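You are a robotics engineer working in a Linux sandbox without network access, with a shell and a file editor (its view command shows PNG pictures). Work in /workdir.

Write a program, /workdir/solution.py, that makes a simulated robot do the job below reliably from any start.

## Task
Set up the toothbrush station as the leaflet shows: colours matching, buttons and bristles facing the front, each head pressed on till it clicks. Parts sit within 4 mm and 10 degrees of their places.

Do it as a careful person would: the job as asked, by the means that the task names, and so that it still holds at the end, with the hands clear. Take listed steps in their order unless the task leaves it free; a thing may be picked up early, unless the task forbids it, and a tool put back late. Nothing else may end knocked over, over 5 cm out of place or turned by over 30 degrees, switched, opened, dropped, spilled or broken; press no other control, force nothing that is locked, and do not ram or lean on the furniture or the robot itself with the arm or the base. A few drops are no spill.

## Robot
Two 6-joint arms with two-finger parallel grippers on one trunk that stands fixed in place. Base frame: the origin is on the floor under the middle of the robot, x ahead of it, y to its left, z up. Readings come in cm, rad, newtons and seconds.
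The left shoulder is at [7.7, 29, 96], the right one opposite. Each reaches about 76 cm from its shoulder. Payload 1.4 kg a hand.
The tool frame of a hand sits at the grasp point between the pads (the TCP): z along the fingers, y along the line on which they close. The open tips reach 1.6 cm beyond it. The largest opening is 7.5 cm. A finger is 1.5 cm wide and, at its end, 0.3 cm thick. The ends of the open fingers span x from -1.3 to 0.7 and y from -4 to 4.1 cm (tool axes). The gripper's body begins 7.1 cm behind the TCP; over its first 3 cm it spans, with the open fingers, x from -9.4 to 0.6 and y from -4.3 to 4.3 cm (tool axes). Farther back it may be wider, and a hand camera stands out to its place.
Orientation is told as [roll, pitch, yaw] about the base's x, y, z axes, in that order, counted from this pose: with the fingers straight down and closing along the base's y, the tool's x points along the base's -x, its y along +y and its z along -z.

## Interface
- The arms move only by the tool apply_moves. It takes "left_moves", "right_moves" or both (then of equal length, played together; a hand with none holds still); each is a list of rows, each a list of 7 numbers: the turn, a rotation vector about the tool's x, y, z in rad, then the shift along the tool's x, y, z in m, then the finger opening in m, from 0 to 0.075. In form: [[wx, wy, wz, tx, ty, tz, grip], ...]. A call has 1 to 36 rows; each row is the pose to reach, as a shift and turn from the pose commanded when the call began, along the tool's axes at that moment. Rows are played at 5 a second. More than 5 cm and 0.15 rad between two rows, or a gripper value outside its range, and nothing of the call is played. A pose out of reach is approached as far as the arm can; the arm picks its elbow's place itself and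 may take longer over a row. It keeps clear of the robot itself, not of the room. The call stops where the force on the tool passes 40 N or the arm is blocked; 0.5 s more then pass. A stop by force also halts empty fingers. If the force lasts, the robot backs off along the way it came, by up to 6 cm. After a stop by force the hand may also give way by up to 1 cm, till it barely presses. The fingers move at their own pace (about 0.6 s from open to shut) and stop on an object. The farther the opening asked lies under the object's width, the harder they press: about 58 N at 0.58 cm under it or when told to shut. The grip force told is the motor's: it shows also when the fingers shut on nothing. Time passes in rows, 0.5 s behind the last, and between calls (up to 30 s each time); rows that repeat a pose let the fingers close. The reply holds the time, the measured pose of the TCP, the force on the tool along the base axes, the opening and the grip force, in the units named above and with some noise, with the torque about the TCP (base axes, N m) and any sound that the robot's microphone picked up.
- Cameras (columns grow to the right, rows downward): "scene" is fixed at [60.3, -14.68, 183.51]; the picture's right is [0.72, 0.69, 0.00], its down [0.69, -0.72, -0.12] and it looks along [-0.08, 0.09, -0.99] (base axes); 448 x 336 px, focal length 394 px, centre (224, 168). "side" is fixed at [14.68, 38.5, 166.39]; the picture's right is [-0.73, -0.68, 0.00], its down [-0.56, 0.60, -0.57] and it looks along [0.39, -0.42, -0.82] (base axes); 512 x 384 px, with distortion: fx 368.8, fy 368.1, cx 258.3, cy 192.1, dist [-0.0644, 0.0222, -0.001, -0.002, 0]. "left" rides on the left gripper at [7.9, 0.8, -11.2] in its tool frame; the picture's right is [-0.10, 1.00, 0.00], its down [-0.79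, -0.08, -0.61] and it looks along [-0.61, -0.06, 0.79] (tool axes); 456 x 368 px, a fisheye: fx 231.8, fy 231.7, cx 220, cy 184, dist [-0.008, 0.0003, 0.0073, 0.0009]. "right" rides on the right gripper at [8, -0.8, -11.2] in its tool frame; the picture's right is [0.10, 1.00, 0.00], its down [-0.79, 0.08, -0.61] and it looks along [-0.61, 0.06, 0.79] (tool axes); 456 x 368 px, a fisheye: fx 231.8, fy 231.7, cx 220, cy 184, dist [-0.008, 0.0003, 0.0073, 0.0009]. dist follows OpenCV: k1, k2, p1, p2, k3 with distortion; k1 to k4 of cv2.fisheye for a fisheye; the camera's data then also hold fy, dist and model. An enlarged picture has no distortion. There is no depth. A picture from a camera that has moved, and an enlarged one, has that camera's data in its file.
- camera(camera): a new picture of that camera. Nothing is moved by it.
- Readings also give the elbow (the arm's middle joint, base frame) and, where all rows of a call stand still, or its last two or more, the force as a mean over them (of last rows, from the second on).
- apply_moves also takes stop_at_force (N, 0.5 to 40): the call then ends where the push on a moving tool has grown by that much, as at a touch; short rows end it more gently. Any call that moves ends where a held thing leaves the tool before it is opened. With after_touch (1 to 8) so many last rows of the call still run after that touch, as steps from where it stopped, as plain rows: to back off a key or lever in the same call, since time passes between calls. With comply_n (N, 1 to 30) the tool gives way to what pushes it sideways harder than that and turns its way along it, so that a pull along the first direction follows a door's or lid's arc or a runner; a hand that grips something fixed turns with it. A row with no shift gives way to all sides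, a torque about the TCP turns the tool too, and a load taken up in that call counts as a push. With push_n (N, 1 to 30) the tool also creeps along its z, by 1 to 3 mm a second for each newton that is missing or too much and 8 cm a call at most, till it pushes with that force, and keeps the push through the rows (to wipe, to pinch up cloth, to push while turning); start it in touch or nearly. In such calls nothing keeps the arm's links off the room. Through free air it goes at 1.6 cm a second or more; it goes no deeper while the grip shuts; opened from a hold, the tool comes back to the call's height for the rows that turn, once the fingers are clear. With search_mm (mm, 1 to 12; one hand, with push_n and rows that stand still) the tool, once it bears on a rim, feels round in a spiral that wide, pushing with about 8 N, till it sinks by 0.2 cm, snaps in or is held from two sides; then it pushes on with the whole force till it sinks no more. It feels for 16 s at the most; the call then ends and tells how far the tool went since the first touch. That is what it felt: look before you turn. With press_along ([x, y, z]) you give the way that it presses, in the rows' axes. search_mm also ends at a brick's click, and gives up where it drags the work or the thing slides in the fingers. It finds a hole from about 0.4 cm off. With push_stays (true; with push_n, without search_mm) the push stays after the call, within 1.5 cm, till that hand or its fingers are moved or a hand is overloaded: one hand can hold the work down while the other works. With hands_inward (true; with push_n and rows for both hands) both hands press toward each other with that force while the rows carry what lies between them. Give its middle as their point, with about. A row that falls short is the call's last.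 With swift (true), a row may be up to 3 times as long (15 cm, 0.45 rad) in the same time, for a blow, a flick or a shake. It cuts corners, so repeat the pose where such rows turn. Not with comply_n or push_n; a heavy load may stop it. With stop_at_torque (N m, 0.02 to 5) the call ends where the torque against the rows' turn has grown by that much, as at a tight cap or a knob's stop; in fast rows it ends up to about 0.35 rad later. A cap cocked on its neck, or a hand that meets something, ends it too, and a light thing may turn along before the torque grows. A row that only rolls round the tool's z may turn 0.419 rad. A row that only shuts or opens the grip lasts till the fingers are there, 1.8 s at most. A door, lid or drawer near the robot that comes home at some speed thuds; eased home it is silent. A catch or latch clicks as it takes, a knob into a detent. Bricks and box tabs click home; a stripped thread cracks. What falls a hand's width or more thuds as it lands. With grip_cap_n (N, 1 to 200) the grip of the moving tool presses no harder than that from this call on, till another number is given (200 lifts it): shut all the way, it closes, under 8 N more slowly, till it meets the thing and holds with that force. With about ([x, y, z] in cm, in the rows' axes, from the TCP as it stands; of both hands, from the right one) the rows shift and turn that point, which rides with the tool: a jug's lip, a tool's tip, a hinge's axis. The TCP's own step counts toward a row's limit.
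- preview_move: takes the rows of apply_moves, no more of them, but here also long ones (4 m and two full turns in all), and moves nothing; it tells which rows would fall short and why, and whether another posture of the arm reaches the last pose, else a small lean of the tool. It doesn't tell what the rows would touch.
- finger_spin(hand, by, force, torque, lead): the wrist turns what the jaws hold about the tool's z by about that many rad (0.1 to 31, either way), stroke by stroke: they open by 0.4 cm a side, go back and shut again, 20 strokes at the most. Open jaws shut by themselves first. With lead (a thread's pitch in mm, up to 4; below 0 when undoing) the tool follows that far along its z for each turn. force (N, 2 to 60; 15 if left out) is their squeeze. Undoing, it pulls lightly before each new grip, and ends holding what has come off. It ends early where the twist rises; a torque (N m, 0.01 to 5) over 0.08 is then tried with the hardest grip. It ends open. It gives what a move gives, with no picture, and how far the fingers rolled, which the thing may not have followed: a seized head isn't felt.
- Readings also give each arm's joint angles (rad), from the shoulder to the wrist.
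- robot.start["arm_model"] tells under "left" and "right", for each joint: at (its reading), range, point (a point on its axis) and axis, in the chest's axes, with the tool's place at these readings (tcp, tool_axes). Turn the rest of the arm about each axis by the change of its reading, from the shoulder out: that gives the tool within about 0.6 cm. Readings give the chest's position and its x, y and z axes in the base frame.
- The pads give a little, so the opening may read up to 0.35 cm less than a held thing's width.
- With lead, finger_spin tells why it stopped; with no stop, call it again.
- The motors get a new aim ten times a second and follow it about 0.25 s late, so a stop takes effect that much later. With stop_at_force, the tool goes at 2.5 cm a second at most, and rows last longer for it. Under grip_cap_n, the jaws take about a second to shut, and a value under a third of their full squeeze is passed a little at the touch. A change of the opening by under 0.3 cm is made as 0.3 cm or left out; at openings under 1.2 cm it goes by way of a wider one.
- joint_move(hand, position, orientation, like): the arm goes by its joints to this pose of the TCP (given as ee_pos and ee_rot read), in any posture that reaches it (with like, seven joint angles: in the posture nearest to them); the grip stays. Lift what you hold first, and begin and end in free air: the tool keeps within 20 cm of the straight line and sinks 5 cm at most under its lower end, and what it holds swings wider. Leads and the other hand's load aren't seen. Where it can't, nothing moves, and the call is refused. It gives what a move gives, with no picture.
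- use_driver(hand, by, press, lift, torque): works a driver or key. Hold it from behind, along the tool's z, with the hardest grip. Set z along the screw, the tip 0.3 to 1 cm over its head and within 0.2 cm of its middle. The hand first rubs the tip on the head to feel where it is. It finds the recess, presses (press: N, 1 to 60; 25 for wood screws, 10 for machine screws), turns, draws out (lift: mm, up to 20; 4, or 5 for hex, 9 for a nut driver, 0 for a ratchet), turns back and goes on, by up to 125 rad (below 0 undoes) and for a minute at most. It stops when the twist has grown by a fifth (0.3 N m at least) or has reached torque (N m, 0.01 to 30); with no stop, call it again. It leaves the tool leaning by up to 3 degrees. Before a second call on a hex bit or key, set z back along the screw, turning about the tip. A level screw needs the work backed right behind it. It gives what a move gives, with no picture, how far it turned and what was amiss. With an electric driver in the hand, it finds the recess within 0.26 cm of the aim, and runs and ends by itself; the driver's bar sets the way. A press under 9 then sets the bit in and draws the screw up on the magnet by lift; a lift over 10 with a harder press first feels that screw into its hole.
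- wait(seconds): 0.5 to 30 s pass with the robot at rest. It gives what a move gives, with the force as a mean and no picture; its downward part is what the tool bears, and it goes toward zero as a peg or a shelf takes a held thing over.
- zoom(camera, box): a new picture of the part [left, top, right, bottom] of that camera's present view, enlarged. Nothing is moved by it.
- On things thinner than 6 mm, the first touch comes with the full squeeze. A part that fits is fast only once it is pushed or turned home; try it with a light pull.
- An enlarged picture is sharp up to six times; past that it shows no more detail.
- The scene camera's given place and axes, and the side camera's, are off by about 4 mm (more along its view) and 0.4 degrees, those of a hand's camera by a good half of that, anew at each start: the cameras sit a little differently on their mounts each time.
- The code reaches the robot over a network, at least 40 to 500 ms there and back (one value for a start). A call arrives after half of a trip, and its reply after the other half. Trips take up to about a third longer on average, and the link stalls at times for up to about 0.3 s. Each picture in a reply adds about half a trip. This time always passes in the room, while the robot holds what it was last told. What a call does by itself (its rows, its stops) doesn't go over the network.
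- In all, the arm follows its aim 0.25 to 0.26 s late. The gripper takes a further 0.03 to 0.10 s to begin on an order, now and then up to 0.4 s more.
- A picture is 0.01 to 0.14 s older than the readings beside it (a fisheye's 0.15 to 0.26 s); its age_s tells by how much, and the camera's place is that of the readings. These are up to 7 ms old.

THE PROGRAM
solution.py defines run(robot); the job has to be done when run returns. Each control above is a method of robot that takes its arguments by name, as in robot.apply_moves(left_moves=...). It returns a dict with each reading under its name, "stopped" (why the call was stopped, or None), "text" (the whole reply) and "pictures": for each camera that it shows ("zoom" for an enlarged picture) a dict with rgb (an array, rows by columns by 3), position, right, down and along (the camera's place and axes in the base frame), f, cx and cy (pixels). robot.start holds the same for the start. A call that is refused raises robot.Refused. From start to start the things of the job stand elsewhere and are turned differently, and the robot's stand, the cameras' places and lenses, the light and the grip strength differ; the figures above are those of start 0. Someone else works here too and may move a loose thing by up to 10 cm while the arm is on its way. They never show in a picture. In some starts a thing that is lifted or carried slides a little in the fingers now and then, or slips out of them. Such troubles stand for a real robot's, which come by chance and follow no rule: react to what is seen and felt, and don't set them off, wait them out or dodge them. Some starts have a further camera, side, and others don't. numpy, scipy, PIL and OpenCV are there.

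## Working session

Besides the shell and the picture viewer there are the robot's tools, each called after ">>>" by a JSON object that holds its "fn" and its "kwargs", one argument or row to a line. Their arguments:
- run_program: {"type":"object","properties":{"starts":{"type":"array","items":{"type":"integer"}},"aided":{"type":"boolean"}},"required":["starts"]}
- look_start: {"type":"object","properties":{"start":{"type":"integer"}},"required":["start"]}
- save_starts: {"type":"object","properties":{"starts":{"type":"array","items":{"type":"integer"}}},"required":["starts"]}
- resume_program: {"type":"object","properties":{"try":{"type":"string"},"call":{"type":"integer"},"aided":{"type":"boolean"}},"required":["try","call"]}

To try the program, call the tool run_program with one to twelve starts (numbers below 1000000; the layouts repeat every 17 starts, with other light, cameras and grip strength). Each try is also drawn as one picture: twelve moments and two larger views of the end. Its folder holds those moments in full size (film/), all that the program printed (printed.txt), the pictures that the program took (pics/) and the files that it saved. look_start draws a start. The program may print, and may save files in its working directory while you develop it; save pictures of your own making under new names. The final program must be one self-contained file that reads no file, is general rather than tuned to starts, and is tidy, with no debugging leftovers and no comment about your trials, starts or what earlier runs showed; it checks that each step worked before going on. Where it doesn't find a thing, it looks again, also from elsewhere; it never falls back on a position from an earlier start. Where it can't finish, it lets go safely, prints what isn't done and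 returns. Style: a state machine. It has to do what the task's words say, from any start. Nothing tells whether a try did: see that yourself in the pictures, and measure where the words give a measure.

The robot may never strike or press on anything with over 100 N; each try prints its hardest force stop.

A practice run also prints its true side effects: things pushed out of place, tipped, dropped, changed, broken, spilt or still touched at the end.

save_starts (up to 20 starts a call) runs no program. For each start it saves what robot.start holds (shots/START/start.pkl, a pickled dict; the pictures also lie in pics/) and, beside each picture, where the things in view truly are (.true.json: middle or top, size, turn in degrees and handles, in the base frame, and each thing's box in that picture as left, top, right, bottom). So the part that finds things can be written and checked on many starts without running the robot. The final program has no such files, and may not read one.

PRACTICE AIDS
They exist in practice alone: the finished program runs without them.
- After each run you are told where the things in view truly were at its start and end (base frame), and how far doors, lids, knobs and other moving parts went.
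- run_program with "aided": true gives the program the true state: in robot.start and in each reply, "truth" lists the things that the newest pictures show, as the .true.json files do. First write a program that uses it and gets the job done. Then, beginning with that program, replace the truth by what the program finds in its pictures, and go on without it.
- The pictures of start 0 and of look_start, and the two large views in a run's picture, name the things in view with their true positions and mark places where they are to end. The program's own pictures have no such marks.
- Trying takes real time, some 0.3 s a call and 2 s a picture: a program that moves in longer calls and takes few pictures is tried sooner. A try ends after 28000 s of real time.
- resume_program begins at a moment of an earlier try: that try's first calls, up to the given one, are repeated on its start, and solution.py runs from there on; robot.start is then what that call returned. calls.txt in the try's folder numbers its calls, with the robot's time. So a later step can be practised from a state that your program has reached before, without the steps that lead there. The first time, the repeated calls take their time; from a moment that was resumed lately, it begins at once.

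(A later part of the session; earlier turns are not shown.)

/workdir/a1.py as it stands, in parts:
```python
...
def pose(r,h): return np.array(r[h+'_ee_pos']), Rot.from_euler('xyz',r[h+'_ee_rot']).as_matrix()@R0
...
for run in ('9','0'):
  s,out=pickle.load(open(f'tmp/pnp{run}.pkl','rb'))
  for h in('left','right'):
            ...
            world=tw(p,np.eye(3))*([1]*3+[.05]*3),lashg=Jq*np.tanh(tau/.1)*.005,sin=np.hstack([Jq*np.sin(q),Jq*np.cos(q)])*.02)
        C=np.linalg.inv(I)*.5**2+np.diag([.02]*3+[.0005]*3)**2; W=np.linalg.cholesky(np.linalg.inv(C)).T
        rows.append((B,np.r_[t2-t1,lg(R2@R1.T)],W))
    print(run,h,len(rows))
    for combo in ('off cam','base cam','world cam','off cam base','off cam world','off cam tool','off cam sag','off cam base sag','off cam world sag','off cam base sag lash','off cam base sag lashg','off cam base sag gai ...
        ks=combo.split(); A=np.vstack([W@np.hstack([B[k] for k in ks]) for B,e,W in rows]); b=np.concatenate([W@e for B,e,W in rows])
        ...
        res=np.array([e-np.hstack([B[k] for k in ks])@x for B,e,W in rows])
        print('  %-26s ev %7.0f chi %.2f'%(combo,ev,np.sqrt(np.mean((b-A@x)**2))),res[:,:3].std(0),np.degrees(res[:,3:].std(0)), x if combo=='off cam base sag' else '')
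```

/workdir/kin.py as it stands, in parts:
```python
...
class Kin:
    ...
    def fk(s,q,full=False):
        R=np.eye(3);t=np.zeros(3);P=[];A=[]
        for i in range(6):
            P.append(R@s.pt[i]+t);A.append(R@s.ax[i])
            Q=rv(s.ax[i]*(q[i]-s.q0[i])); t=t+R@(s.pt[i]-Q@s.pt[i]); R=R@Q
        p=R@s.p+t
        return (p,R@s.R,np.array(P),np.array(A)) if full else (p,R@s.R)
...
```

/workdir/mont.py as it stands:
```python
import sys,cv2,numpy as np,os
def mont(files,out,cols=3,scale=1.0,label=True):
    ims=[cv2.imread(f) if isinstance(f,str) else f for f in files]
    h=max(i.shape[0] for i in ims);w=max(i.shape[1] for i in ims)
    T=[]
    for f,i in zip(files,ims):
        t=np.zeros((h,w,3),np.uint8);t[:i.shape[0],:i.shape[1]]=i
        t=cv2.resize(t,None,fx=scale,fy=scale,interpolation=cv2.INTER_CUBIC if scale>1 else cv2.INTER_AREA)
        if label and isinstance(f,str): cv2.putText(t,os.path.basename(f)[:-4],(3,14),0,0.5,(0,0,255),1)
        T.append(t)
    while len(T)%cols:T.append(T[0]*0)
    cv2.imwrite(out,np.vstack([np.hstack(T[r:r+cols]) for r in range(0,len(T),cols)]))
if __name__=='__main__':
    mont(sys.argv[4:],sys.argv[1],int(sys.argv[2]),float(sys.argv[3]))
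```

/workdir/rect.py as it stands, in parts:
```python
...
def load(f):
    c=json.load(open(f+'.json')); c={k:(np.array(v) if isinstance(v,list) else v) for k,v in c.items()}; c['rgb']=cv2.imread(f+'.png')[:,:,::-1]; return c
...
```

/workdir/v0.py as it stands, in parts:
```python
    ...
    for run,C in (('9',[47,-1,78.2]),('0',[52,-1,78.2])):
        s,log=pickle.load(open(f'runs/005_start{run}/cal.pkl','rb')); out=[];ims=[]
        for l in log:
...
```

View /workdir/tmp/a.png

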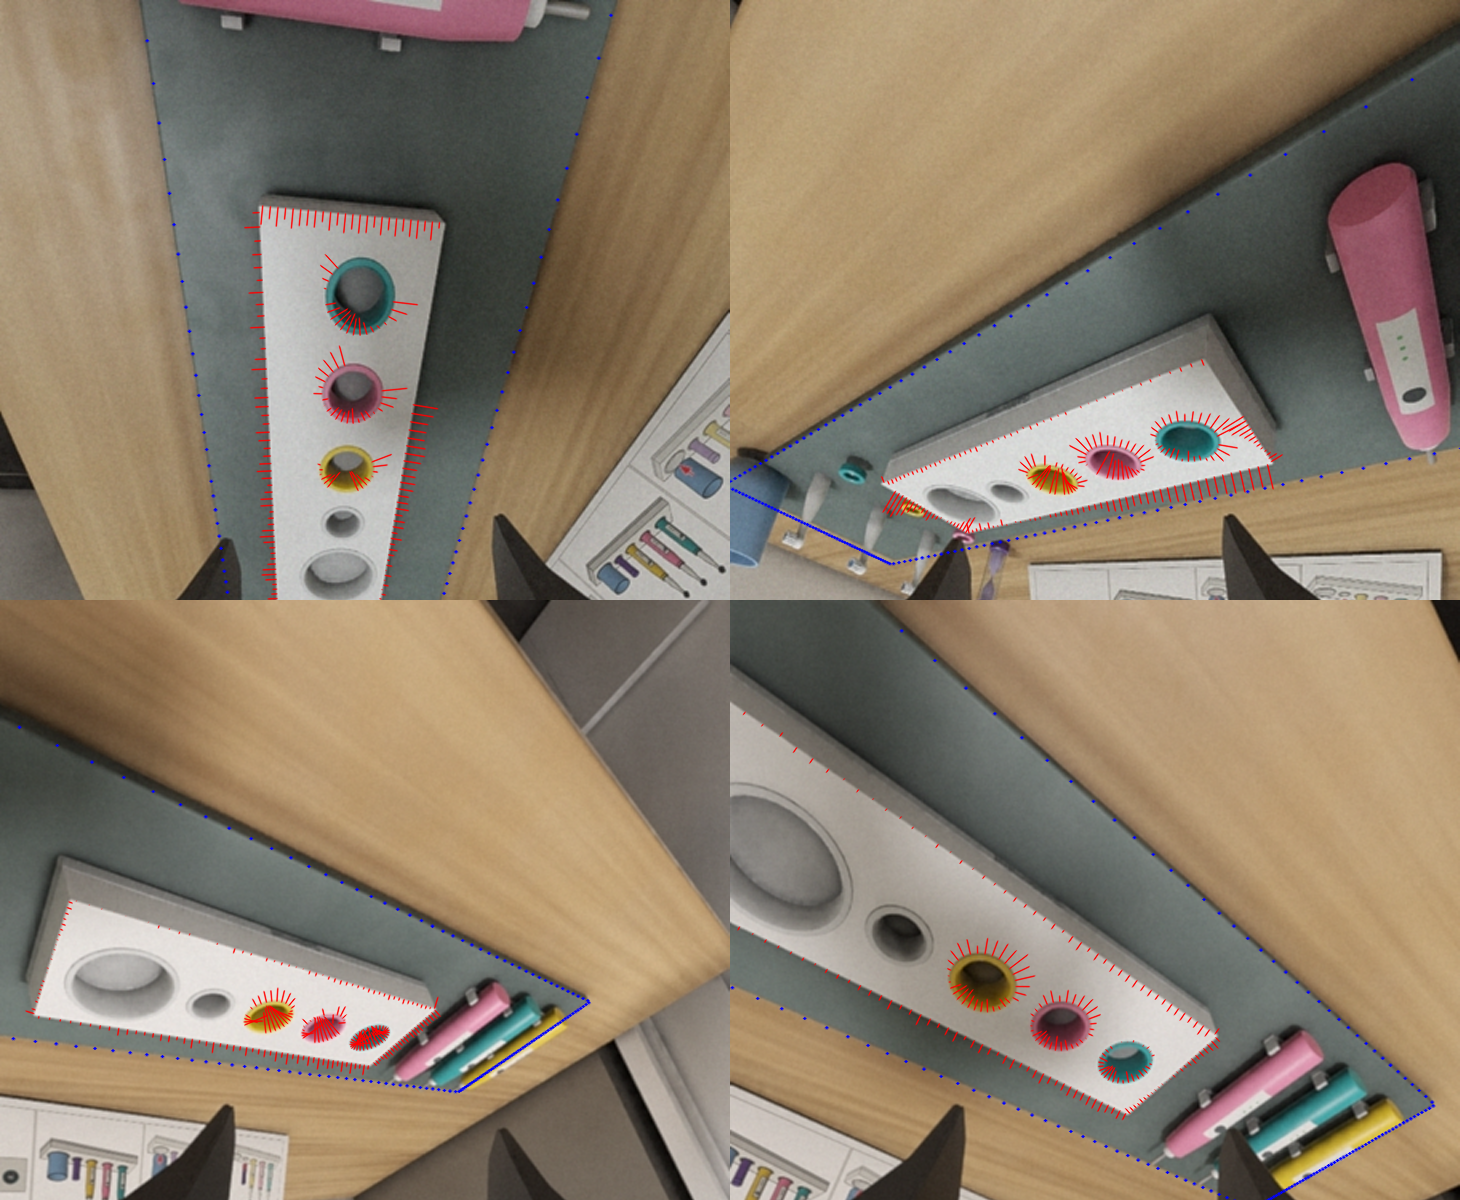

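```bash
cd /workdir; mkdir -p src; cat > src/p1_math.py <<'E'
import cv2
import numpy as np
from scipy.spatial.transform import Rotation

EX, EY, EZ = np.eye(3)
FINGERS_DOWN = np.diag([-1.0, 1.0, -1.0])


# ------------------------------------------------------------------ geometry

def norm(v):
    return np.linalg.norm(v, axis=-1)


def unit(v):
    v = np.asarray(v, float)
    return v / np.maximum(norm(v), 1e-12)[..., None]


def ramp(x, low, high):
    return np.clip((x - low) / (high - low), 0, 1)


def skew(v):
    return np.array([[0, -v[2], v[1]], [v[2], 0, -v[0]], [-v[1], v[0], 0]])


def turn(w):
    """The rotation matrix of a rotation vector."""
    angle = float(norm(w))
    if angle < 1e-12:
        return np.eye(3)
    k = skew(np.asarray(w) / angle)
    return np.eye(3) + np.sin(angle) * k + (1 - np.cos(angle)) * k @ k


def turn_of(R):
    """The rotation vector of a rotation matrix."""
    v = np.array([R[2, 1] - R[1, 2], R[0, 2] - R[2, 0], R[1, 0] - R[0, 1]]) / 2
    sin, cos = norm(v), (np.trace(R) - 1) / 2
    if cos < -0.99:
        return Rotation.from_matrix(R).as_rotvec()
    return v if sin < 1e-9 else v * np.arctan2(sin, cos) / sin


def yawed(degrees):
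    return turn(np.radians(degrees) * EZ)


def angle_between(a, b):
    return np.degrees(np.arccos(np.clip(unit(a) @ unit(b), -1, 1)))


def swing(a, b):
    """The least rotation that takes direction a to direction b."""
    axis = np.cross(a, b)
    if norm(axis) < 1e-9:
        axis = np.cross(a, EX if abs(unit(a)[0]) < 0.9 else EY)
    return turn(unit(axis) * np.radians(angle_between(a, b)))


def heading(v):
    return np.degrees(np.arctan2(v[1], v[0]))


def wrapped(degrees):
    return (degrees + 180) % 360 - 180


def aim(pitch, yaw=0.0):
    """A tool orientation: fingers down, tipped forward by pitch, then turned by yaw."""
    return yawed(yaw) @ turn(-np.radians(pitch) * EY) @ FINGERS_DOWN


class Pose:
    """A rigid placement: position p (cm) and axes R."""

    def __init__(self, p=(0, 0, 0), R=None):
        self.p = np.array(p, float)
        self.R = np.eye(3) if R is None else R

    def __matmul__(self, other):
        return Pose(self.p + self.R @ other.p, self.R @ other.R)

    def inverse(self):
        return Pose(-self.R.T @ self.p, self.R.T)

    def out(self, points):
        return np.asarray(points, float) @ self.R.T + self.p

    def into(self, points):
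        return (np.asarray(points, float) - self.p) @ self.R

    def shifted(self, d):
        return Pose(self.p + d, self.R)

    def nudged(self, twist):
        return Pose(self.p + twist[:3], turn(twist[3:]) @ self.R)

    def to(self, other):
        """The shift and the turn, in outer axes, that lead to another pose."""
        return np.r_[other.p - self.p, turn_of(other.R @ self.R.T)]


def lever(origin, point, axes=np.eye(3)):
    """Maps a twist about origin, given along axes, to the twist about point."""
    return np.block([[axes, -skew(point - origin) @ axes], [np.zeros((3, 3)), axes]])

E
cat > src/p2_shapes.py <<'E'

# -------------------------------------------------------------------- shapes

class Edges:
    """Points on edges: place, tangent, outward direction and the colour inside."""

    def __init__(self, place, tangent, outward, colour):
        self.place = np.reshape(place, (-1, 3))
        self.tangent = np.broadcast_to(tangent, self.place.shape)
        self.outward = np.broadcast_to(outward, self.place.shape)
        self.colour = np.broadcast_to(np.asarray(colour, "U8"), len(self.place))

    def __getitem__(self, keep):
        return Edges(self.place[keep], self.tangent[keep], self.outward[keep], self.colour[keep])

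    def __len__(self):
        return len(self.place)

    def placed(self, pose):
        return Edges(pose.out(self.place), self.tangent @ pose.R.T, self.outward @ pose.R.T,
                     self.colour)

    @staticmethod
    def join(parts):
        parts = list(parts) or [Edges(np.zeros((0, 3)), EX, EY, "")]
        return Edges(*(np.concatenate([getattr(e, key) for e in parts])
                       for key in ("place", "tangent", "outward", "colour")))


def spaced(length, step, least=1):
    n = max(least, int(round(length / step)))
    return (np.arange(n) + 0.5) / n


def straight_edge(a, b, outward, colour, step):
    a, b = np.array(a, float), np.array(b, float)
    return Edges(a + spaced(norm(b - a), step)[:, None] * (b - a), unit(b - a), outward, colour)


def round_about(radius, step):
    a = 2 * np.pi * spaced(2 * np.pi * radius, step, 10)
    return np.c_[np.cos(a), np.sin(a), 0 * a], np.c_[-np.sin(a), np.cos(a), 0 * a]


class Lathe:
    """A body of revolution about its z axis. Rows are (z, radius, colour up to the next row)."""

    def __init__(self, rows, pose=None, solid=True):
        self.z, self.r = np.array([row[:2] for row in rows], float).T
        self.colours = [row[2] for row in rows[:-1]]
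        self.pose, self.solid = pose or Pose(), solid
        self.normals = unit(np.c_[np.diff(self.z), -np.diff(self.r)])

    def radius_at(self, z):
        return np.interp(z, self.z + 1e-6 * np.arange(len(self.z)), self.r, left=0, right=0)

    def edges(self, eye, step):
        eye = self.pose.into(eye)
        return Edges.join(self.flanks(eye, step) + self.rims(eye, step)).placed(self.pose)

    def flanks(self, eye, step):
        found = []
        for i, colour in enumerate(self.colours):
            across, up = self.normals[i]
            if colour is None or self.z[i + 1] - self.z[i] < 0.25:
                continue
            cos = (self.r[i] - up / across * (eye[2] - self.z[i])) / max(norm(eye[:2]), 1e-6)
            for side in (-1, 1) if abs(cos) < 0.98 else ():
                a = np.arctan2(eye[1], eye[0]) + side * np.arccos(cos)
                e = np.array([np.cos(a), np.sin(a), 0])
                ends = [self.r[k] * e + self.z[k] * EZ for k in (i, i + 1)]
                found.append(straight_edge(*ends, across * e + up * EZ, colour, step))
        return found

    def rims(self, eye, step):
        found = []
        for i in range(1, len(self.z) - 1):
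            e, tangent = round_about(self.r[i], step)
            place = self.r[i] * e + self.z[i] * EZ
            (a0, u0), (a1, u1) = self.normals[i - 1], self.normals[i]
            below, above = a0 * e + u0 * EZ, a1 * e + u1 * EZ
            sees = [((eye - place) * n).sum(1) > 0 for n in (below, above)]
            if a0 * u1 - u0 * a1 > 0:
                for k, colour in enumerate(self.colours[i - 1:i + 1]):
                    if colour:
                        found.append(Edges(place, tangent, below + above, colour)
                                     [sees[k] & ~sees[1 - k]])
        return found

    def hides(self, points, eye, margin):
        """Which points have this body between them and the eye."""
        start = self.pose.into(points)
        way = unit(self.pose.into(eye) - start)
        flat = np.maximum((way[:, :2] ** 2).sum(1), 1e-9)
        nearest = -(start[:, :2] * way[:, :2]).sum(1) / flat
        miss = norm(start[:, :2] + nearest[:, None] * way[:, :2])
        half = np.sqrt(np.maximum((self.r.max() + margin) ** 2 - miss ** 2, 0) / flat)
        rise = np.where(abs(way[:, 2]) < 1e-6, 1e-6, way[:, 2])
        ends = np.sort((self.z[[0, -1]] - start[:, 2:]) / rise[:, None], axis=1)
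        first = np.maximum(np.maximum(nearest - half, ends[:, 0]), 0.05)
        last = np.minimum(np.minimum(nearest + half, ends[:, 1]), norm(eye - points))
        t = first[:, None] + (last - first)[:, None] * np.linspace(0.02, 0.98, 9)
        at = start[:, None] + t[..., None] * way[:, None]
        return (last > first) & (norm(at[..., :2]) < self.radius_at(at[..., 2]) + margin).any(1)

    def distance(self, points):
        at = self.pose.into(points)
        z = np.clip(at[..., 2], self.z[0], self.z[-1])
        inner = np.clip(z, self.z[0] + 0.15, self.z[-1] - 0.15)
        radial = norm(at[..., :2]) - self.radius_at(inner)
        beyond = np.maximum(self.z[0] - at[..., 2], at[..., 2] - self.z[-1])
        return (np.hypot(np.maximum(radial, 0), np.maximum(beyond, 0))
                + np.minimum(np.maximum(radial, beyond), 0))


class Block:
    """A box between two corners. It shows its top's edges, or else its outline."""

    def __init__(self, low, high, colour=None, outline=False):
        self.low, self.high = np.array(low, float), np.array(high, float)
        self.colour, self.outline, self.solid = colour, outline, True

    def edges(self, eye, step):
        found = []
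        for axis in (0, 1) if self.colour else ():
            for side, corner in ((-1, self.low), (1, self.high)):
                a, b = self.low.copy(), self.high.copy()
                a[axis] = b[axis] = corner[axis]
                faces_eye = side * (eye[axis] - corner[axis]) > 0
                a[2] = b[2] = self.low[2] if self.outline and faces_eye else self.high[2]
                found.append(straight_edge(a, b, side * np.eye(3)[axis], self.colour,
                                           step * (3 if self.outline else 1.5)))
        return Edges.join(found)

    def hides(self, points, eye, margin):
        way = eye - points
        way = np.where(abs(way) < 1e-9, 1e-9, way)
        margin = min(margin, -0.05)
        a, b = (self.low - margin - points) / way, (self.high + margin - points) / way
        first, last = np.minimum(a, b).max(1), np.maximum(a, b).min(1)
        return np.minimum(last, 1) > np.maximum(first, 0)

    def distance(self, points):
        d = np.maximum(self.low - points, points - self.high)
        return norm(np.maximum(d, 0)) + np.minimum(d.max(-1), 0)


class Print:
    """Edges that are painted on a surface, and are seen from the side it faces."""

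    solid = False

    def __init__(self, make, facing):
        self.make, self.facing = make, facing

    def edges(self, eye, step):
        found = self.make(step)
        return found[unit(eye - found.place) @ self.facing > 0.35]


def disc_edge(pose, radius, colour, step, inward=False):
    e, tangent = round_about(radius, step)
    return Edges(radius * e, tangent, -e if inward else e, colour).placed(pose)


# The kit's dimensions. A part's origin is the middle of its foot, its z axis points up when
# it stands in its place, and its button or its bristles face its -x. The station's origin is
# the middle of its top, and its front faces its -x.
COLOURS = ("teal", "pink", "yellow")
SOCKETS = [np.array([0.6, y, 0.0]) for y in (10.4, 5.2, 0.0)]
WELLS = {"timer": np.array([0.6, -4.6, 0.0]), "beaker": np.array([0.6, -10.05, 0.0])}
WELL_RADIUS = {"timer": 1.25, "beaker": 2.75}
WELL_DEPTH = 2.4
STATION_HEIGHT, BOARD_HEIGHT = 3.0, 1.2
SHOULDER, COLLAR_TOP, SHAFT_TIP = 13.5, 14.3, 16.3
LENGTH = {"handle": SHAFT_TIP, "ring": 0.8, "head": 7.3, "timer": 8.6, "beaker": 8.8}
FRONT = swing(EZ, -EX)


def handle_shape(c):
    def panel(step):
        corners = [(-1.3, y, z) for y, z in ((-.65, 4.27), (.65, 4.27), (.65, 10.05), (-.65, 10.05))]
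        sides = [straight_edge(a, b, inward, c, step) for a, b, inward in
                 zip(corners, corners[1:] + corners[:1], (EZ, -EY, -EZ, EY))]
        button = disc_edge(Pose([-1.3, 0, 8.83], FRONT), 0.45, "white", step / 2, inward=True)
        return Edges.join(sides + [button])
    return [Lathe([(0, 0, c), (0, 1.2, c), (0.1, 1.3, c), (10.1, 1.3, c), (13.4, 1.06, c),
                   (SHOULDER, 0.96, c), (SHOULDER, 0.6, "pale"), (14.2, 0.6, "pale"),
                   (COLLAR_TOP, 0.5, "pale"), (COLLAR_TOP, 0.16, "any"), (SHAFT_TIP, 0.16, "any"),
                   (SHAFT_TIP, 0, None)]), Print(panel, -EX)]


def ring_shape(c):
    return [Lathe([(0, 0, c), (0, 1.0, c), (0.05, 1.05, c), (0.72, 1.05, c), (0.8, 0.97, c),
                   (0.8, 0, None)])]


def head_shape():
    def tuft(step):
        return disc_edge(Pose([-1.1, 0, 6.6], FRONT), 0.36, "tuft", step / 2)
    return [Lathe([(0, 0, "pale"), (0, 0.72, "pale"), (2.2, 0.72, "pale"), (5.4, 0.35, "pale"),
                   (5.9, 0.35, None), (5.9, 0, None)]),
            Lathe([(-0.35, 0, "pale"), (-0.35, 0.7, "pale"), (0.2, 0.7, None), (0.2, 0.62, "pale"),
                   (1.1, 0.62, None), (1.1, 0, None)], Pose([0, 0, 6.6], FRONT)),
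            Print(tuft, -EX)]


def timer_shape():
    c = "purple"
    return [Lathe([(0, 0, c), (0, 1.0, c), (0.1, 1.1, c), (1.2, 1.1, c), (1.2, 1.0, None),
                   (7.4, 1.0, c), (7.4, 1.1, c), (8.5, 1.1, c), (8.6, 1.0, c), (8.6, 0, None)])]


def beaker_shape():
    c = "blue"
    return [Lathe([(0, 0, c), (0, 2.5, c), (0.1, 2.6, c), (8.72, 2.8, c), (8.8, 2.72, c),
                   (8.8, 0, None)])]


def station_shape(colours):
    liners = [Lathe([(0, 0, c), (0, 1.8, c), (0.1, 1.8, c), (0.1, 0, None)], Pose(at), solid=False)
              for at, c in zip(SOCKETS, colours)]
    return [Block([-4.4, -14, -STATION_HEIGHT], [4.4, 14, 0], "white")] + liners


def board_shape():
    return [Block([-10, -39, -BOARD_HEIGHT], [10, 39, 0], "board", outline=True)]

E
cat > src/p3_picture.py <<'E'

# ------------------------------------------------------------------ pictures

# hue (degrees), its leeway, and the saturation from which the colour counts at all and fully
HUES = {"teal": (177, 18, 0.30, 0.45), "pink": (338, 18, 0.22, 0.36), "yellow": (49, 7, 0.60, 0.75),
        "purple": (268, 20, 0.28, 0.42), "blue": (210, 13, 0.20, 0.30),
        "tuft": (205, 25, 0.15, 0.35), "wood": (34, 14, 0.22, 0.40)}


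class Picture:
    """An undistorted picture, with a map of how well each pixel matches each colour."""

    def __init__(self, data, gains=1.0):
        self.f, self.centre = data["f"], np.array([data["cx"], data["cy"]]) - 0.5
        axes = np.array([data["right"], data["down"], data["along"]]).T
        self.eye = Pose(data["position"], Rotation.from_matrix(axes).as_matrix())
        self.rgb = cv2.GaussianBlur(np.float32(data["rgb"] / 255 * gains), (0, 0), 0.7)
        self.size = np.array(self.rgb.shape[1::-1])
        self.hue, self.saturation, self.value = cv2.split(cv2.cvtColor(self.rgb, cv2.COLOR_RGB2HSV))
        self.maps = {}

    def match(self, colour):
        if colour not in self.maps:
            if colour in HUES:
                hue, leeway, low, high = HUES[colour]
                found = (ramp(abs(wrapped(self.hue - hue)), 1.6 * leeway, leeway)
                         * ramp(self.saturation, low, high) * ramp(self.value, 0.08, 0.16))
            elif colour == "board":
                found = 1 - self.match("wood")
            elif colour == "white":
                found = ramp(self.saturation, 0.3, 0.18) * ramp(self.value, 0.2, 1.0) * 1.6
            else:
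                found = ramp(self.saturation, 0.34, 0.18) * ramp(self.value, 0.2, 0.7)
            self.maps[colour] = np.float32(found)
        return self.maps[colour]

    def project(self, points):
        at = self.eye.into(points)
        return self.f * at[..., :2] / np.maximum(at[..., 2:], 0.5) + self.centre

    def rays(self, pixels):
        flat = (np.asarray(pixels, float) - self.centre) / self.f
        return unit(np.concatenate([flat, np.ones_like(flat[..., :1])], -1) @ self.eye.R.T)

    def on_level(self, pixels, z):
        way = self.rays(pixels)
        return self.eye.p + way * (z - self.eye.p[2]) / np.minimum(way[..., 2:], -1e-3)

    def shows(self, points, border=4):
        at = self.project(points)
        return ((at > border) & (at < self.size - 1 - border)).all(-1) & (
            self.eye.into(points)[..., 2] > 1)

    @staticmethod
    def sample(image, pixels):
        at = np.float32(pixels)
        return cv2.remap(image, at[..., 0], at[..., 1], cv2.INTER_LINEAR,
                         borderMode=cv2.BORDER_REPLICATE)

    def across(self, edges):
        """For each edge point: its pixel, the unit step outward across the edge in the picture,
        and how many pixels it moves that way for a cm along each axis."""
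        at = self.project(edges.place)
        along = unit(self.project(edges.place + 0.01 * edges.tangent) - at)
        normal = np.c_[-along[:, 1], along[:, 0]]
        rate = np.stack([((self.project(edges.place + 0.01 * e) - at) * normal).sum(1) / 0.01
                         for e in np.eye(3)], 1)
        side = np.where((rate * edges.outward).sum(1) < 0, -1, 1)[:, None]
        return at, normal * side, rate * side

    def find_edges(self, edges, reach):
        """How far outward (px) each edge truly lies, how clear it is (0 to 1), and its rate."""
        at, normal, rate = self.across(edges)
        steps = np.arange(-reach - 3, reach + 3.01, 0.5)
        line = at[:, None] + steps[:, None] * normal[:, None]
        aside = normal[:, None, ::-1] * (1, -1)
        rgb = sum(self.sample(self.rgb, line + k * aside) for k in (-1.2, 0, 1.2)) / 3
        inside = np.zeros(line.shape[:2])
        for colour in set(edges.colour):
            inside[edges.colour == colour] = self.sample(self.match(colour),
                                                         line[edges.colour == colour])
        contrast = norm(rgb[:, 7:-5] - rgb[:, 5:-7])
        fits = ramp(inside[:, 2:-10] - inside[:, 10:-2], 0, 0.4)
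        pale = edges.colour == "pale"
        fits[pale] = np.maximum(fits[pale], 0.5 * ramp(inside[pale, 2:-10], 0.05, 0.3))
        fits[edges.colour == "any"] = 0.6
        steps = steps[6:-6]
        peak = np.zeros(contrast.shape, bool)
        peak[:, 1:-1] = (contrast[:, 1:-1] >= contrast[:, :-2]) & (contrast[:, 1:-1] > contrast[:, 2:])
        score = np.sqrt(contrast) * fits * peak * (1 - 0.4 * (steps / reach) ** 2)
        i, j = np.arange(len(at)), np.clip(score.argmax(1), 1, len(steps) - 2)
        a, b, c = contrast[i, j - 1], contrast[i, j], contrast[i, j + 1]
        offset = steps[j] + np.clip(0.25 * (a - c) / np.minimum(a - 2 * b + c, -1e-6), -0.25, 0.25)
        clear = ramp(b, 0.008, 0.025) * ramp(fits[i, j], 0.1, 0.4) * peak[i, j]
        self.last = (rgb[i, j + 1], rgb[i, j + 11])
        return offset, clear, rate

E
cat > lib.py <<'E'
import glob,pickle
for f in sorted(glob.glob('/workdir/src/p*.py')): exec(compile(open(f).read(),f,'exec'),globals())
np.set_printoptions(precision=2,suppress=True,linewidth=200)
from mont import mont
E
cat > a3.py <<'E'
from lib import *
import collections
def scene(xc,yc):
    B=[('station',station_shape(COLOURS),Pose([xc-1,yc,78.2])),('board',board_shape(),Pose([xc,yc,75.2]))]
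    for c,dy in (('pink',21.2),('teal',27.4),('yellow',33.6)): B.append(('handle',handle_shape(c),Pose([xc-8.15,yc+dy,77.0],swing(EZ,EX))))
    for c,dx in (('teal',-6),('yellow',0),('pink',6)): B.append(('ring',ring_shape(c),Pose([xc+dx,yc-18.5,76.1])))
    for a,dx in ((4,-6),(-8,0),(10,6)): B.append(('head',head_shape(),Pose([xc+dx,yc-25,75.2],yawed(a))))
    return B
def feats(B,p):
    out=[];tag=[]
    for bi,(n,S,T) in enumerate(B):
        step=max(0.15,7*norm(T.p-p.eye.p)/p.f)
        for si,s in enumerate(S):
            e0=s.edges(T.into(p.eye.p),step); e=e0.placed(T); k=p.shows(e.place); e=e[k]; e0=e0[k]
            if not len(e): continue
            hid=np.zeros(len(e),bool)
            for bj,(_,S2,T2) in enumerate(B):
                for s2 in S2:
                    if s2.solid and not(bi==bj and isinstance(s,Print)): hid|=s2.hides(T2.into(e.place),T2.into(p.eye.p),-0.04 if bi==bj else 0.1)
            out.append(e[~hid])
            for x,t,c in zip(e0.place[~hid],e0.tangent[~hid],e0.colour[~hid]):
                if isinstance(s,Block): tag.append((n,'x' if abs(t[1])>.5 else 'y',round(x[0] if abs(t[1])>.5 else x[1],1),round(x[2],1)))
                elif isinstance(s,Print): tag.append((n,'print',str(c=='white'),round(x[2],1) if abs(t[2])<.01 and c!='white' else 0))
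                else:
                    x=s.pose.into(x); t=s.pose.R.T@t
                    tag.append((n,si,'rim',round(x[2],2),round(norm(x[:2]),2)) if abs(t[2])<1e-3 else (n,si,'flank',int(x[2])))
    return Edges.join(out),tag
if __name__=='__main__':
  stats=collections.defaultdict(list);bias=[]
  for run,C in (('9',(48,-1)),('0',(53,-1))):
    s,log=pickle.load(open(f'runs/005_start{run}/cal.pkl','rb')); s,old=pickle.load(open(f'tmp/pnp{run}.pkl','rb')); out=[]; B=scene(*C)
    for l,o in zip(log,old):
        p=Picture(l['pic']); p.eye=Pose(o[6],o[5])
        for L in (5,4,2,2):
            e,tag=feats(B,p); d,cl,rate=p.find_edges(e,L); cl=cl*(p.last[1].max(1)>.17)
            J=-np.c_[rate,np.cross(e.place-p.eye.p,rate)]; x=np.zeros(6)
            for sc in (L*2,L,2,1.3):
                r=d-J@x; w=cl*np.clip(1-(r/sc)**2,0,1)**2; x=np.linalg.solve((J.T*w)@J+1e-3*np.eye(6),(J.T*w)@d)
            p.eye=p.eye.nudged(x)
        out.append(o[:5]+(p.eye.R,p.eye.p,(J.T*w)@J,w.sum(),0))
        for t,rr,g,c,a,b in zip(tag,r,norm(rate),cl,*p.last):
            stats[t].append((rr,g,c,(a.mean()-b.mean())/(a.mean()+b.mean())))
    pickle.dump((s,out),open(f'tmp/pnpb{run}.pkl','wb'))
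  for t in sorted(stats,key=str):
    a=np.array(stats[t]); k=a[:,2]>.5
    if k.sum()>150: print(t,len(a),'%.2f px %.2f sd %.2f  mm %.2f lum %.2f'%(k.mean(),np.median(a[k,0]),1.5*np.median(abs(a[k,0]-np.median(a[k,0]))),10*np.median(a[k,0]/a[k,1]),np.median(a[k,3])))
E
python3 a3.py; sed -i "s/pnp{run}/pnpb{run}/" a1.py; python3 a1.py | cut -c1-100 | grep -v "base cam\|world cam"
```

```text
('board', 'x', np.float64(-10.0), np.float64(-1.2)) 1449 0.86 px -0.66 sd 0.55  mm -0.56 lum -0.29
('board', 'x', np.float64(10.0), np.float64(0.0)) 2001 0.93 px -0.31 sd 0.22  mm -0.41 lum -0.07
('handle', 'print', 'False', 0) 1565 0.48 px -0.59 sd 0.37  mm -0.71 lum -0.12
('handle', 'print', 'True', 0) 1246 0.68 px 0.41 sd 0.43  mm 0.48 lum 0.30
('handle', 0, 'flank', 1) 235 0.66 px 0.03 sd 0.30  mm 0.05 lum 0.19
('handle', 0, 'flank', 11) 321 0.60 px 0.31 sd 0.19  mm 0.34 lum 0.25
('handle', 0, 'flank', 12) 423 0.72 px 0.19 sd 0.23  mm 0.23 lum 0.24
('handle', 0, 'flank', 14) 261 0.80 px -0.16 sd 0.89  mm -0.22 lum 0.12
('handle', 0, 'flank', 15) 380 0.90 px -0.31 sd 0.75  mm -0.40 lum 0.05
('handle', 0, 'rim', np.float64(0.0), np.float64(1.2)) 384 0.77 px -0.03 sd 0.30  mm -0.03 lum 0.09
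('handle', 0, 'rim', np.float64(13.4), np.float64(1.06)) 441 0.85 px 0.01 sd 0.34  mm 0.01 lum 0.12
('handle', 0, 'rim', np.float64(13.5), np.float64(0.96)) 353 0.83 px -0.02 sd 0.31  mm -0.02 lum -0.04
('handle', 0, 'rim', np.float64(14.2), np.float64(0.6)) 415 0.73 px 0.31 sd 0.30  mm 0.35 lum 0.18
('handle', 0, 'rim', np.float64(14.3), np.float64(0.5)) 349 0.83 px 0.08 sd 0.24  mm 0.12 lum 0.16
('handle', 0, 'rim', np.float64(16.3), np.float64(0.16)) 836 0.84 px -0.17 sd 0.61  mm -0.23 lum 0.01
('head', 'print', 'False', 0) 800 0.51 px 0.00 sd 1.16  mm 0.00 lum -0.20
('head', 0, 'flank', 0) 266 0.95 px -0.22 sd 0.35  mm -0.30 lum 0.15
('head', 0, 'flank', 1) 274 0.91 px -0.14 sd 0.26  mm -0.16 lum 0.18
('head', 0, 'flank', 2) 205 0.95 px -0.18 sd 0.17  mm -0.21 lum 0.20
('head', 0, 'flank', 3) 253 0.93 px -0.35 sd 0.21  mm -0.43 lum 0.19
('head', 0, 'flank', 4) 251 0.86 px -0.42 sd 0.33  mm -0.45 lum 0.09
('head', 0, 'flank', 5) 245 0.85 px -0.07 sd 0.55  mm -0.08 lum -0.02
('head', 0, 'rim', np.float64(0.0), np.float64(0.72)) 664 0.73 px -0.39 sd 0.75  mm -0.46 lum 0.08
('head', 1, 'flank', 0) 477 0.75 px 0.26 sd 0.65  mm 0.29 lum 0.18
('head', 1, 'rim', np.float64(-0.35), np.float64(0.7)) 608 0.75 px -0.66 sd 0.46  mm -0.82 lum 0.19
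('ring', 0, 'flank', 0) 410 0.84 px -0.56 sd 0.47  mm -0.59 lum 0.15
('ring', 0, 'rim', np.float64(0.0), np.float64(1.0)) 334 0.88 px -0.36 sd 0.30  mm -0.39 lum 0.19
('ring', 0, 'rim', np.float64(0.05), np.float64(1.05)) 611 0.63 px -0.44 sd 0.33  mm -0.39 lum 0.07
('ring', 0, 'rim', np.float64(0.72), np.float64(1.05)) 609 0.91 px -0.24 sd 0.25  mm -0.21 lum 0.15
('ring', 0, 'rim', np.float64(0.8), np.float64(0.97)) 445 0.84 px 0.03 sd 0.21  mm 0.04 lum 0.04
('station', 'x', np.float64(-4.4), np.float64(0.0)) 2121 1.00 px 0.17 sd 0.18  mm 0.14 lum 0.21
('station', 'x', np.float64(4.4), np.float64(0.0)) 2118 0.98 px 0.25 sd 0.15  mm 0.28 lum 0.32
('station', 'y', np.float64(-14.0), np.float64(0.0)) 633 0.96 px 0.19 sd 0.15  mm 0.20 lum 0.34
('station', 'y', np.float64(14.0), np.float64(0.0)) 646 0.94 px -0.14 sd 0.19  mm -0.15 lum 0.36
('station', 1, 'rim', np.float64(0.0), np.float64(1.8)) 613 0.99 px -0.31 sd 0.32  mm -0.31 lum -0.27
('station', 1, 'rim', np.float64(0.1), np.float64(1.8)) 675 0.99 px -0.37 sd 0.32  mm -0.40 lum -0.36
('station', 2, 'rim', np.float64(0.0), np.float64(1.8)) 612 0.98 px -0.03 sd 0.35  mm -0.03 lum -0.14
('station', 2, 'rim', np.float64(0.1), np.float64(1.8)) 676 0.93 px -0.50 sd 0.48  mm -0.52 lum -0.21
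('station', 3, 'rim', np.float64(0.0), np.float64(1.8)) 615 0.57 px 0.01 sd 0.42  mm 0.01 lum -0.17
('station', 3, 'rim', np.float64(0.1), np.float64(1.8)) 673 0.97 px -0.61 sd 0.53  mm -0.63 lum -0.26
9 left 22
  off cam                    ev    3178 chi 4.83 [0.12 0.14 0.31] [0.28 0.23 0.22] 
  off cam base               ev    1288 chi 2.96 [0.09 0.1  0.12] [0.2  0.11 0.2 ] 
  off cam world              ev    2073 chi 3.83 [0.1  0.12 0.25] [0.21 0.17 0.21] 
  off cam tool               ev    3190 chi 4.82 [0.12 0.14 0.31] [0.28 0.23 0.22] 
  off cam sag                ev    2987 chi 4.65 [0.11 0.14 0.31] [0.3  0.23 0.22] 
  off cam base sag           ev     912 chi 2.35 [0.07 0.1  0.1 ] [0.15 0.08 0.15] [-0.16  0.    0.3
  off cam world sag          ev    1804 chi 3.50 [0.1  0.12 0.24] [0.18 0.16 0.16] 
  off cam base sag lash      ev     830 chi 2.14 [0.07 0.1  0.1 ] [0.14 0.07 0.14] 
  off cam base sag lashg     ev     891 chi 2.34 [0.07 0.1  0.1 ] [0.15 0.08 0.15] 
  off cam base sag gain      ev     903 chi 2.30 [0.07 0.1  0.1 ] [0.15 0.08 0.16] 
  off cam base sag sin       ev     857 chi 2.17 [0.07 0.09 0.1 ] [0.13 0.08 0.15] 
  off cam base sag tool      ev     929 chi 2.35 [0.07 0.1  0.1 ] [0.15 0.08 0.15] 
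9 right 22
  off cam                    ev    2353 chi 4.13 [0.09 0.16 0.19] [0.15 0.24 0.22] 
  off cam base               ev    1099 chi 2.70 [0.07 0.12 0.12] [0.13 0.15 0.2 ] 
  off cam world              ev    1348 chi 3.02 [0.07 0.13 0.15] [0.14 0.18 0.21] 
  off cam tool               ev    2363 chi 4.13 [0.09 0.16 0.19] [0.15 0.24 0.22] 
  off cam sag                ev    2102 chi 3.86 [0.08 0.17 0.19] [0.19 0.2  0.23] 
  off cam base sag           ev     905 chi 2.36 [0.07 0.11 0.11] [0.11 0.15 0.14] [-0.22  0.55  0.3
  off cam world sag          ev    1104 chi 2.65 [0.08 0.1  0.14] [0.11 0.18 0.14] 
  off cam base sag lash      ev     788 chi 2.10 [0.07 0.1  0.11] [0.1  0.14 0.12] 
  off cam base sag lashg     ev     906 chi 2.36 [0.07 0.11 0.11] [0.1  0.15 0.14] 
  off cam base sag gain      ev     851 chi 2.22 [0.08 0.09 0.11] [0.11 0.14 0.13] 
  off cam base sag sin       ev     829 chi 2.14 [0.08 0.09 0.1 ] [0.11 0.13 0.12] 
  off cam base sag tool      ev     919 chi 2.36 [0.07 0.11 0.11] [0.11 0.15 0.14] 
0 left 22
  off cam                    ev    3100 chi 4.77 [0.11 0.11 0.27] [0.24 0.21 0.24] 
  off cam base               ev    1566 chi 3.29 [0.08 0.13 0.11] [0.2  0.12 0.23] 
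  off cam world              ev    1930 chi 3.68 [0.08 0.14 0.18] [0.2  0.15 0.24] 
  off cam tool               ev    3115 chi 4.77 [0.11 0.11 0.27] [0.24 0.21 0.24] 
  off cam sag                ev    2667 chi 4.38 [0.11 0.13 0.25] [0.28 0.23 0.23] 
  off cam base sag           ev    1127 chi 2.69 [0.07 0.11 0.09] [0.14 0.1  0.15] [-0.03  0.56  0.9
  off cam world sag          ev    1590 chi 3.26 [0.09 0.12 0.17] [0.16 0.15 0.17] 
  off cam base sag lash      ev     877 chi 2.23 [0.07 0.11 0.09] [0.14 0.1  0.12] 
  off cam base sag lashg     ev    1109 chi 2.66 [0.07 0.11 0.09] [0.13 0.1  0.15] 
  off cam base sag gain      ev    1067 chi 2.55 [0.07 0.1  0.08] [0.14 0.09 0.16] 
  off cam base sag sin       ev    1052 chi 2.50 [0.07 0.09 0.08] [0.13 0.09 0.16] 
  off cam base sag tool      ev    1142 chi 2.69 [0.07 0.11 0.09] [0.14 0.1  0.15] 
0 right 22
  off cam                    ev    1834 chi 3.63 [0.06 0.12 0.15] [0.15 0.15 0.22] 
  off cam base               ev    1514 chi 3.24 [0.06 0.12 0.14] [0.14 0.14 0.23] 
  off cam world              ev    1601 chi 3.33 [0.06 0.11 0.15] [0.14 0.15 0.23] 
  off cam tool               ev    1849 chi 3.63 [0.06 0.12 0.15] [0.15 0.15 0.22] 
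  off cam sag                ev    1729 chi 3.49 [0.06 0.12 0.16] [0.16 0.14 0.21] 
  off cam base sag           ev    1172 chi 2.76 [0.05 0.11 0.13] [0.11 0.14 0.16] [-0.09  0.82  0.4
  off cam world sag          ev    1305 chi 2.93 [0.06 0.1  0.14] [0.1  0.14 0.16] 
  off cam base sag lash      ev     879 chi 2.26 [0.05 0.1  0.12] [0.1  0.14 0.11] 
  off cam base sag lashg     ev    1158 chi 2.74 [0.05 0.11 0.13] [0.1  0.14 0.15] 
  off cam base sag gain      ev    1092 chi 2.60 [0.06 0.1  0.12] [0.11 0.12 0.13] 
  off cam base sag sin       ev    1083 chi 2.56 [0.06 0.1  0.13] [0.11 0.12 0.13] 
  off cam base sag tool      ev    1186 chi 2.76 [0.05 0.11 0.13] [0.11 0.14 0.16] 
```

```bash
cd /workdir; python3 - <<'E'
s=open('src/p3_picture.py').read()
s=s.replace('''        self.size =''','''        self.light = cv2.GaussianBlur(np.float32(data["rgb"] / 255 * gains) ** 2.2, (0, 0), 0.7)
        self.size =''')
a=s.index('        rgb = sum(self.sample'); b=s.index('        inside = np.zeros')
s=s[:a]+'''        light = sum(self.sample(self.light, line + k * aside) for k in (-1.2, 0, 1.2)) / 3
        rgb = light ** (1 / 2.2)
'''+s[b:]
a=s.index('        a, b, c = contrast[i'); b=s.index('        self.last')
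s=s[:a]+'''        near = light[i[:, None], j[:, None] + np.arange(2, 11)]
        share = (near * (rgb[i, j + 9] - rgb[i, j + 3])[:, None]).sum(2)
        slope = np.maximum(np.diff(share, axis=1), 1e-9) ** 2
        offset = steps[j] + slope @ np.arange(-1.75, 1.8, 0.5) / slope.sum(1)
        clear = ramp(contrast[i, j], 0.008, 0.025) * ramp(fits[i, j], 0.1, 0.4) * peak[i, j]
'''+s[b:]
open('src/p3_picture.py','w').write(s)
E
sed -i 's/if k.sum()>150: print(t,/if k.sum()>150: print(*t,/' a3.py; python3 a3.py;  python3 a1.py | cut -c1-100 | grep "lash  \|^[09]"
```

```text
board x -10.0 -1.2 1447 0.86 px -0.45 sd 0.46  mm -0.37 lum -0.28
board x 10.0 0.0 2002 0.93 px -0.25 sd 0.23  mm -0.32 lum -0.07
handle print False 0 1564 0.49 px -0.54 sd 0.36  mm -0.66 lum -0.12
handle print True 0 1246 0.68 px 0.33 sd 0.41  mm 0.39 lum 0.28
handle 0 flank 1 235 0.71 px -0.13 sd 0.37  mm -0.11 lum 0.16
handle 0 flank 11 321 0.62 px 0.19 sd 0.24  mm 0.21 lum 0.25
handle 0 flank 12 423 0.73 px 0.07 sd 0.23  mm 0.06 lum 0.24
handle 0 flank 14 261 0.75 px -0.15 sd 0.86  mm -0.22 lum 0.13
handle 0 flank 15 380 0.89 px -0.30 sd 0.81  mm -0.39 lum 0.05
handle 0 rim 0.0 1.2 383 0.78 px -0.10 sd 0.30  mm -0.11 lum 0.09
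handle 0 rim 13.4 1.06 442 0.84 px -0.10 sd 0.38  mm -0.13 lum 0.12
handle 0 rim 13.5 0.96 352 0.84 px -0.01 sd 0.32  mm -0.02 lum -0.05
handle 0 rim 14.2 0.6 414 0.73 px 0.28 sd 0.31  mm 0.35 lum 0.19
handle 0 rim 14.3 0.5 349 0.84 px 0.06 sd 0.28  mm 0.09 lum 0.17
handle 0 rim 16.3 0.16 836 0.85 px -0.21 sd 0.57  mm -0.28 lum 0.01
head print False 0 800 0.51 px 0.02 sd 1.14  mm 0.02 lum -0.19
head 0 flank 0 265 0.96 px -0.43 sd 0.39  mm -0.55 lum 0.15
head 0 flank 1 274 0.92 px -0.34 sd 0.32  mm -0.41 lum 0.18
head 0 flank 2 205 0.96 px -0.33 sd 0.18  mm -0.38 lum 0.20
head 0 flank 3 253 0.93 px -0.48 sd 0.26  mm -0.61 lum 0.19
head 0 flank 4 251 0.86 px -0.48 sd 0.36  mm -0.53 lum 0.10
head 0 flank 5 245 0.86 px -0.06 sd 0.59  mm -0.06 lum -0.02
head 0 rim 0.0 0.72 663 0.74 px -0.66 sd 0.88  mm -0.77 lum 0.08
head 1 flank 0 477 0.75 px 0.25 sd 0.73  mm 0.29 lum 0.19
head 1 rim -0.35 0.7 608 0.75 px -0.76 sd 0.52  mm -0.92 lum 0.19
ring 0 flank 0 410 0.83 px -0.66 sd 0.40  mm -0.69 lum 0.16
ring 0 rim 0.0 1.0 334 0.85 px -0.53 sd 0.34  mm -0.57 lum 0.19
ring 0 rim 0.05 1.05 610 0.61 px -0.58 sd 0.54  mm -0.51 lum 0.08
ring 0 rim 0.72 1.05 609 0.91 px -0.29 sd 0.29  mm -0.27 lum 0.16
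ring 0 rim 0.8 0.97 445 0.83 px 0.05 sd 0.26  mm 0.06 lum 0.07
station x -4.4 0.0 2118 1.00 px 0.11 sd 0.16  mm 0.10 lum 0.21
station x 4.4 0.0 2114 0.99 px 0.18 sd 0.13  mm 0.19 lum 0.32
station y -14.0 0.0 634 0.96 px 0.13 sd 0.15  mm 0.13 lum 0.34
station y 14.0 0.0 646 0.95 px -0.26 sd 0.21  mm -0.27 lum 0.36
station 1 rim 0.0 1.8 613 0.99 px -0.27 sd 0.33  mm -0.27 lum -0.27
station 1 rim 0.1 1.8 675 0.99 px -0.22 sd 0.25  mm -0.25 lum -0.36
station 2 rim 0.0 1.8 612 0.98 px -0.04 sd 0.36  mm -0.04 lum -0.14
station 2 rim 0.1 1.8 676 0.93 px -0.54 sd 0.41  mm -0.57 lum -0.21
station 3 rim 0.0 1.8 615 0.64 px 0.07 sd 0.42  mm 0.05 lum -0.17
station 3 rim 0.1 1.8 673 0.95 px -0.45 sd 0.41  mm -0.45 lum -0.26
9 left 22
  off cam base sag lash      ev     861 chi 2.19 [0.07 0.11 0.11] [0.16 0.08 0.15] 
9 right 22
  off cam base sag lash      ev     775 chi 2.07 [0.07 0.1  0.1 ] [0.09 0.14 0.12] 
0 left 22
  off cam base sag lash      ev     928 chi 2.31 [0.08 0.13 0.1 ] [0.16 0.1  0.13] 
0 right 22
  off cam base sag lash      ev     851 chi 2.22 [0.06 0.1  0.12] [0.1  0.15 0.11] 
```

```bash
cd /workdir; python3 - <<'E'
import re
s=open('a1.py').read()
s=s.replace("for combo in (","for combo in ('off cam base sag lash','off cam base sag lash link','off cam base sag lash link tilt','off cam base sag lash link tilt sin') or (")
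s=s.replace("lashg=","link=np.hstack([tw(P[i],K.fk(np.r_[q[:i+1],K.q0[i+1:]])[1]@K.R.T)[:,:3] for i in range(5)])*.3,tilt=np.hstack([tw(P[i],K.fk(np.r_[q[:i+1],K.q0[i+1:]])[1]@K.R.T)[:,3:] for i in range(5)])*.005,lashg=")
s=s.replace("x if combo=='off cam base sag' else ''","('\\n      off',np.degrees(x[:6]*.03),'cam',x[6:12],'base',x[12:15],np.degrees(x[15:18]*.03),'\\n      sag',np.degrees(x[18:24]*.01),'lash',np.degrees(x[24:30]*.005),'tau',tau) if combo=='off cam base sag lash link' else ''").replace("std(0)), (","std(0)), *(")
s=s.replace("[.02]*3+[.0005]*3","[.04]*3+[.001]*3")
open('a1b.py','w').write(s)
E
python3 a1b.py
```

```text
9 left 22
  off cam base sag lash      ev     475 chi 1.48 [0.07 0.11 0.1 ] [0.14 0.07 0.16]
  off cam base sag lash link ev     451 chi 1.37 [0.06 0.09 0.09] [0.14 0.07 0.16] 
      off [-0.22 -0.05 -0.4   2.34 -1.65  0.1 ] cam [-0.03  0.02  0.39  0.59 -0.14 -0.13] base [ 1.05  0.33 -0.18] [ 0.27 -1.35  0.22] 
      sag [ 0.    0.08  0.24  0.19  1.05 -1.4 ] lash [-0.03 -0.03 -0.03 -0.06 -0.04 -0.02] tau [ 0.    8.7   5.62  0.73 -0.35 -0.04]
  off cam base sag lash link tilt ev     444 chi 1.31 [0.06 0.09 0.1 ] [0.13 0.07 0.15]
  off cam base sag lash link tilt sin ev     442 chi 1.18 [0.06 0.08 0.09] [0.12 0.08 0.12]
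9 right 22
  off cam base sag lash      ev     437 chi 1.39 [0.07 0.09 0.1 ] [0.09 0.13 0.12]
  off cam base sag lash link ev     427 chi 1.30 [0.07 0.08 0.09] [0.09 0.13 0.13] 
      off [-0.34  0.44  1.12  1.12 -2.42 -3.05] cam [-0.4   0.62  0.17 -0.71  0.64  0.2 ] base [ 1.17 -0.07  0.14] [-0.11 -1.27 -0.34] 
      sag [ 0.    0.04 -0.03  0.27  0.89  0.08] lash [-0.06  0.01  0.02 -0.04 -0.06 -0.07] tau [ 0.    7.39  5.64  0.76  0.06 -0.03]
  off cam base sag lash link tilt ev     411 chi 1.18 [0.06 0.07 0.09] [0.09 0.11 0.11]
  off cam base sag lash link tilt sin ev     432 chi 1.13 [0.06 0.07 0.09] [0.08 0.1  0.11]
0 left 22
  off cam base sag lash      ev     485 chi 1.51 [0.08 0.13 0.09] [0.15 0.08 0.14]
  off cam base sag lash link ev     457 chi 1.38 [0.07 0.1  0.09] [0.14 0.07 0.13] 
      off [-0.06  0.27  1.03  1.84 -0.7  -3.04] cam [ 0.25 -0.62  0.13  0.86  0.09  0.36] base [ 0.45  0.26 -0.14] [-0.03 -1.65  0.06] 
      sag [ 0.    0.07 -0.03  0.56  1.19 -1.24] lash [-0.02 -0.04 -0.02 -0.03 -0.12 -0.07] tau [ 0.    8.25  5.58  0.64 -0.26  0.03]
  off cam base sag lash link tilt ev     454 chi 1.31 [0.07 0.1  0.09] [0.13 0.08 0.13]
  off cam base sag lash link tilt sin ev     457 chi 1.22 [0.07 0.09 0.09] [0.11 0.07 0.12]
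0 right 22
  off cam base sag lash      ev     460 chi 1.47 [0.06 0.1  0.12] [0.09 0.14 0.11]
  off cam base sag lash link ev     464 chi 1.42 [0.06 0.09 0.11] [0.09 0.14 0.11] 
      off [-0.16  0.48  1.22  0.59 -1.21 -1.84] cam [ 0.12 -0.24 -0.15  0.46 -0.03 -0.32] base [ 0.5  -0.06  0.12] [ 0.27 -1.27 -0.16] 
      sag [ 0.    0.03 -0.12  0.43  1.04 -0.01] lash [-0.04 -0.05 -0.01 -0.03 -0.09 -0.1 ] tau [ 0.    4.72  6.07  1.34 -0.02 -0.05]
  off cam base sag lash link tilt ev     453 chi 1.34 [0.06 0.09 0.1 ] [0.09 0.13 0.1 ]
  off cam base sag lash link tilt sin ev     475 chi 1.30 [0.06 0.09 0.1 ] [0.09 0.13 0.09]
```

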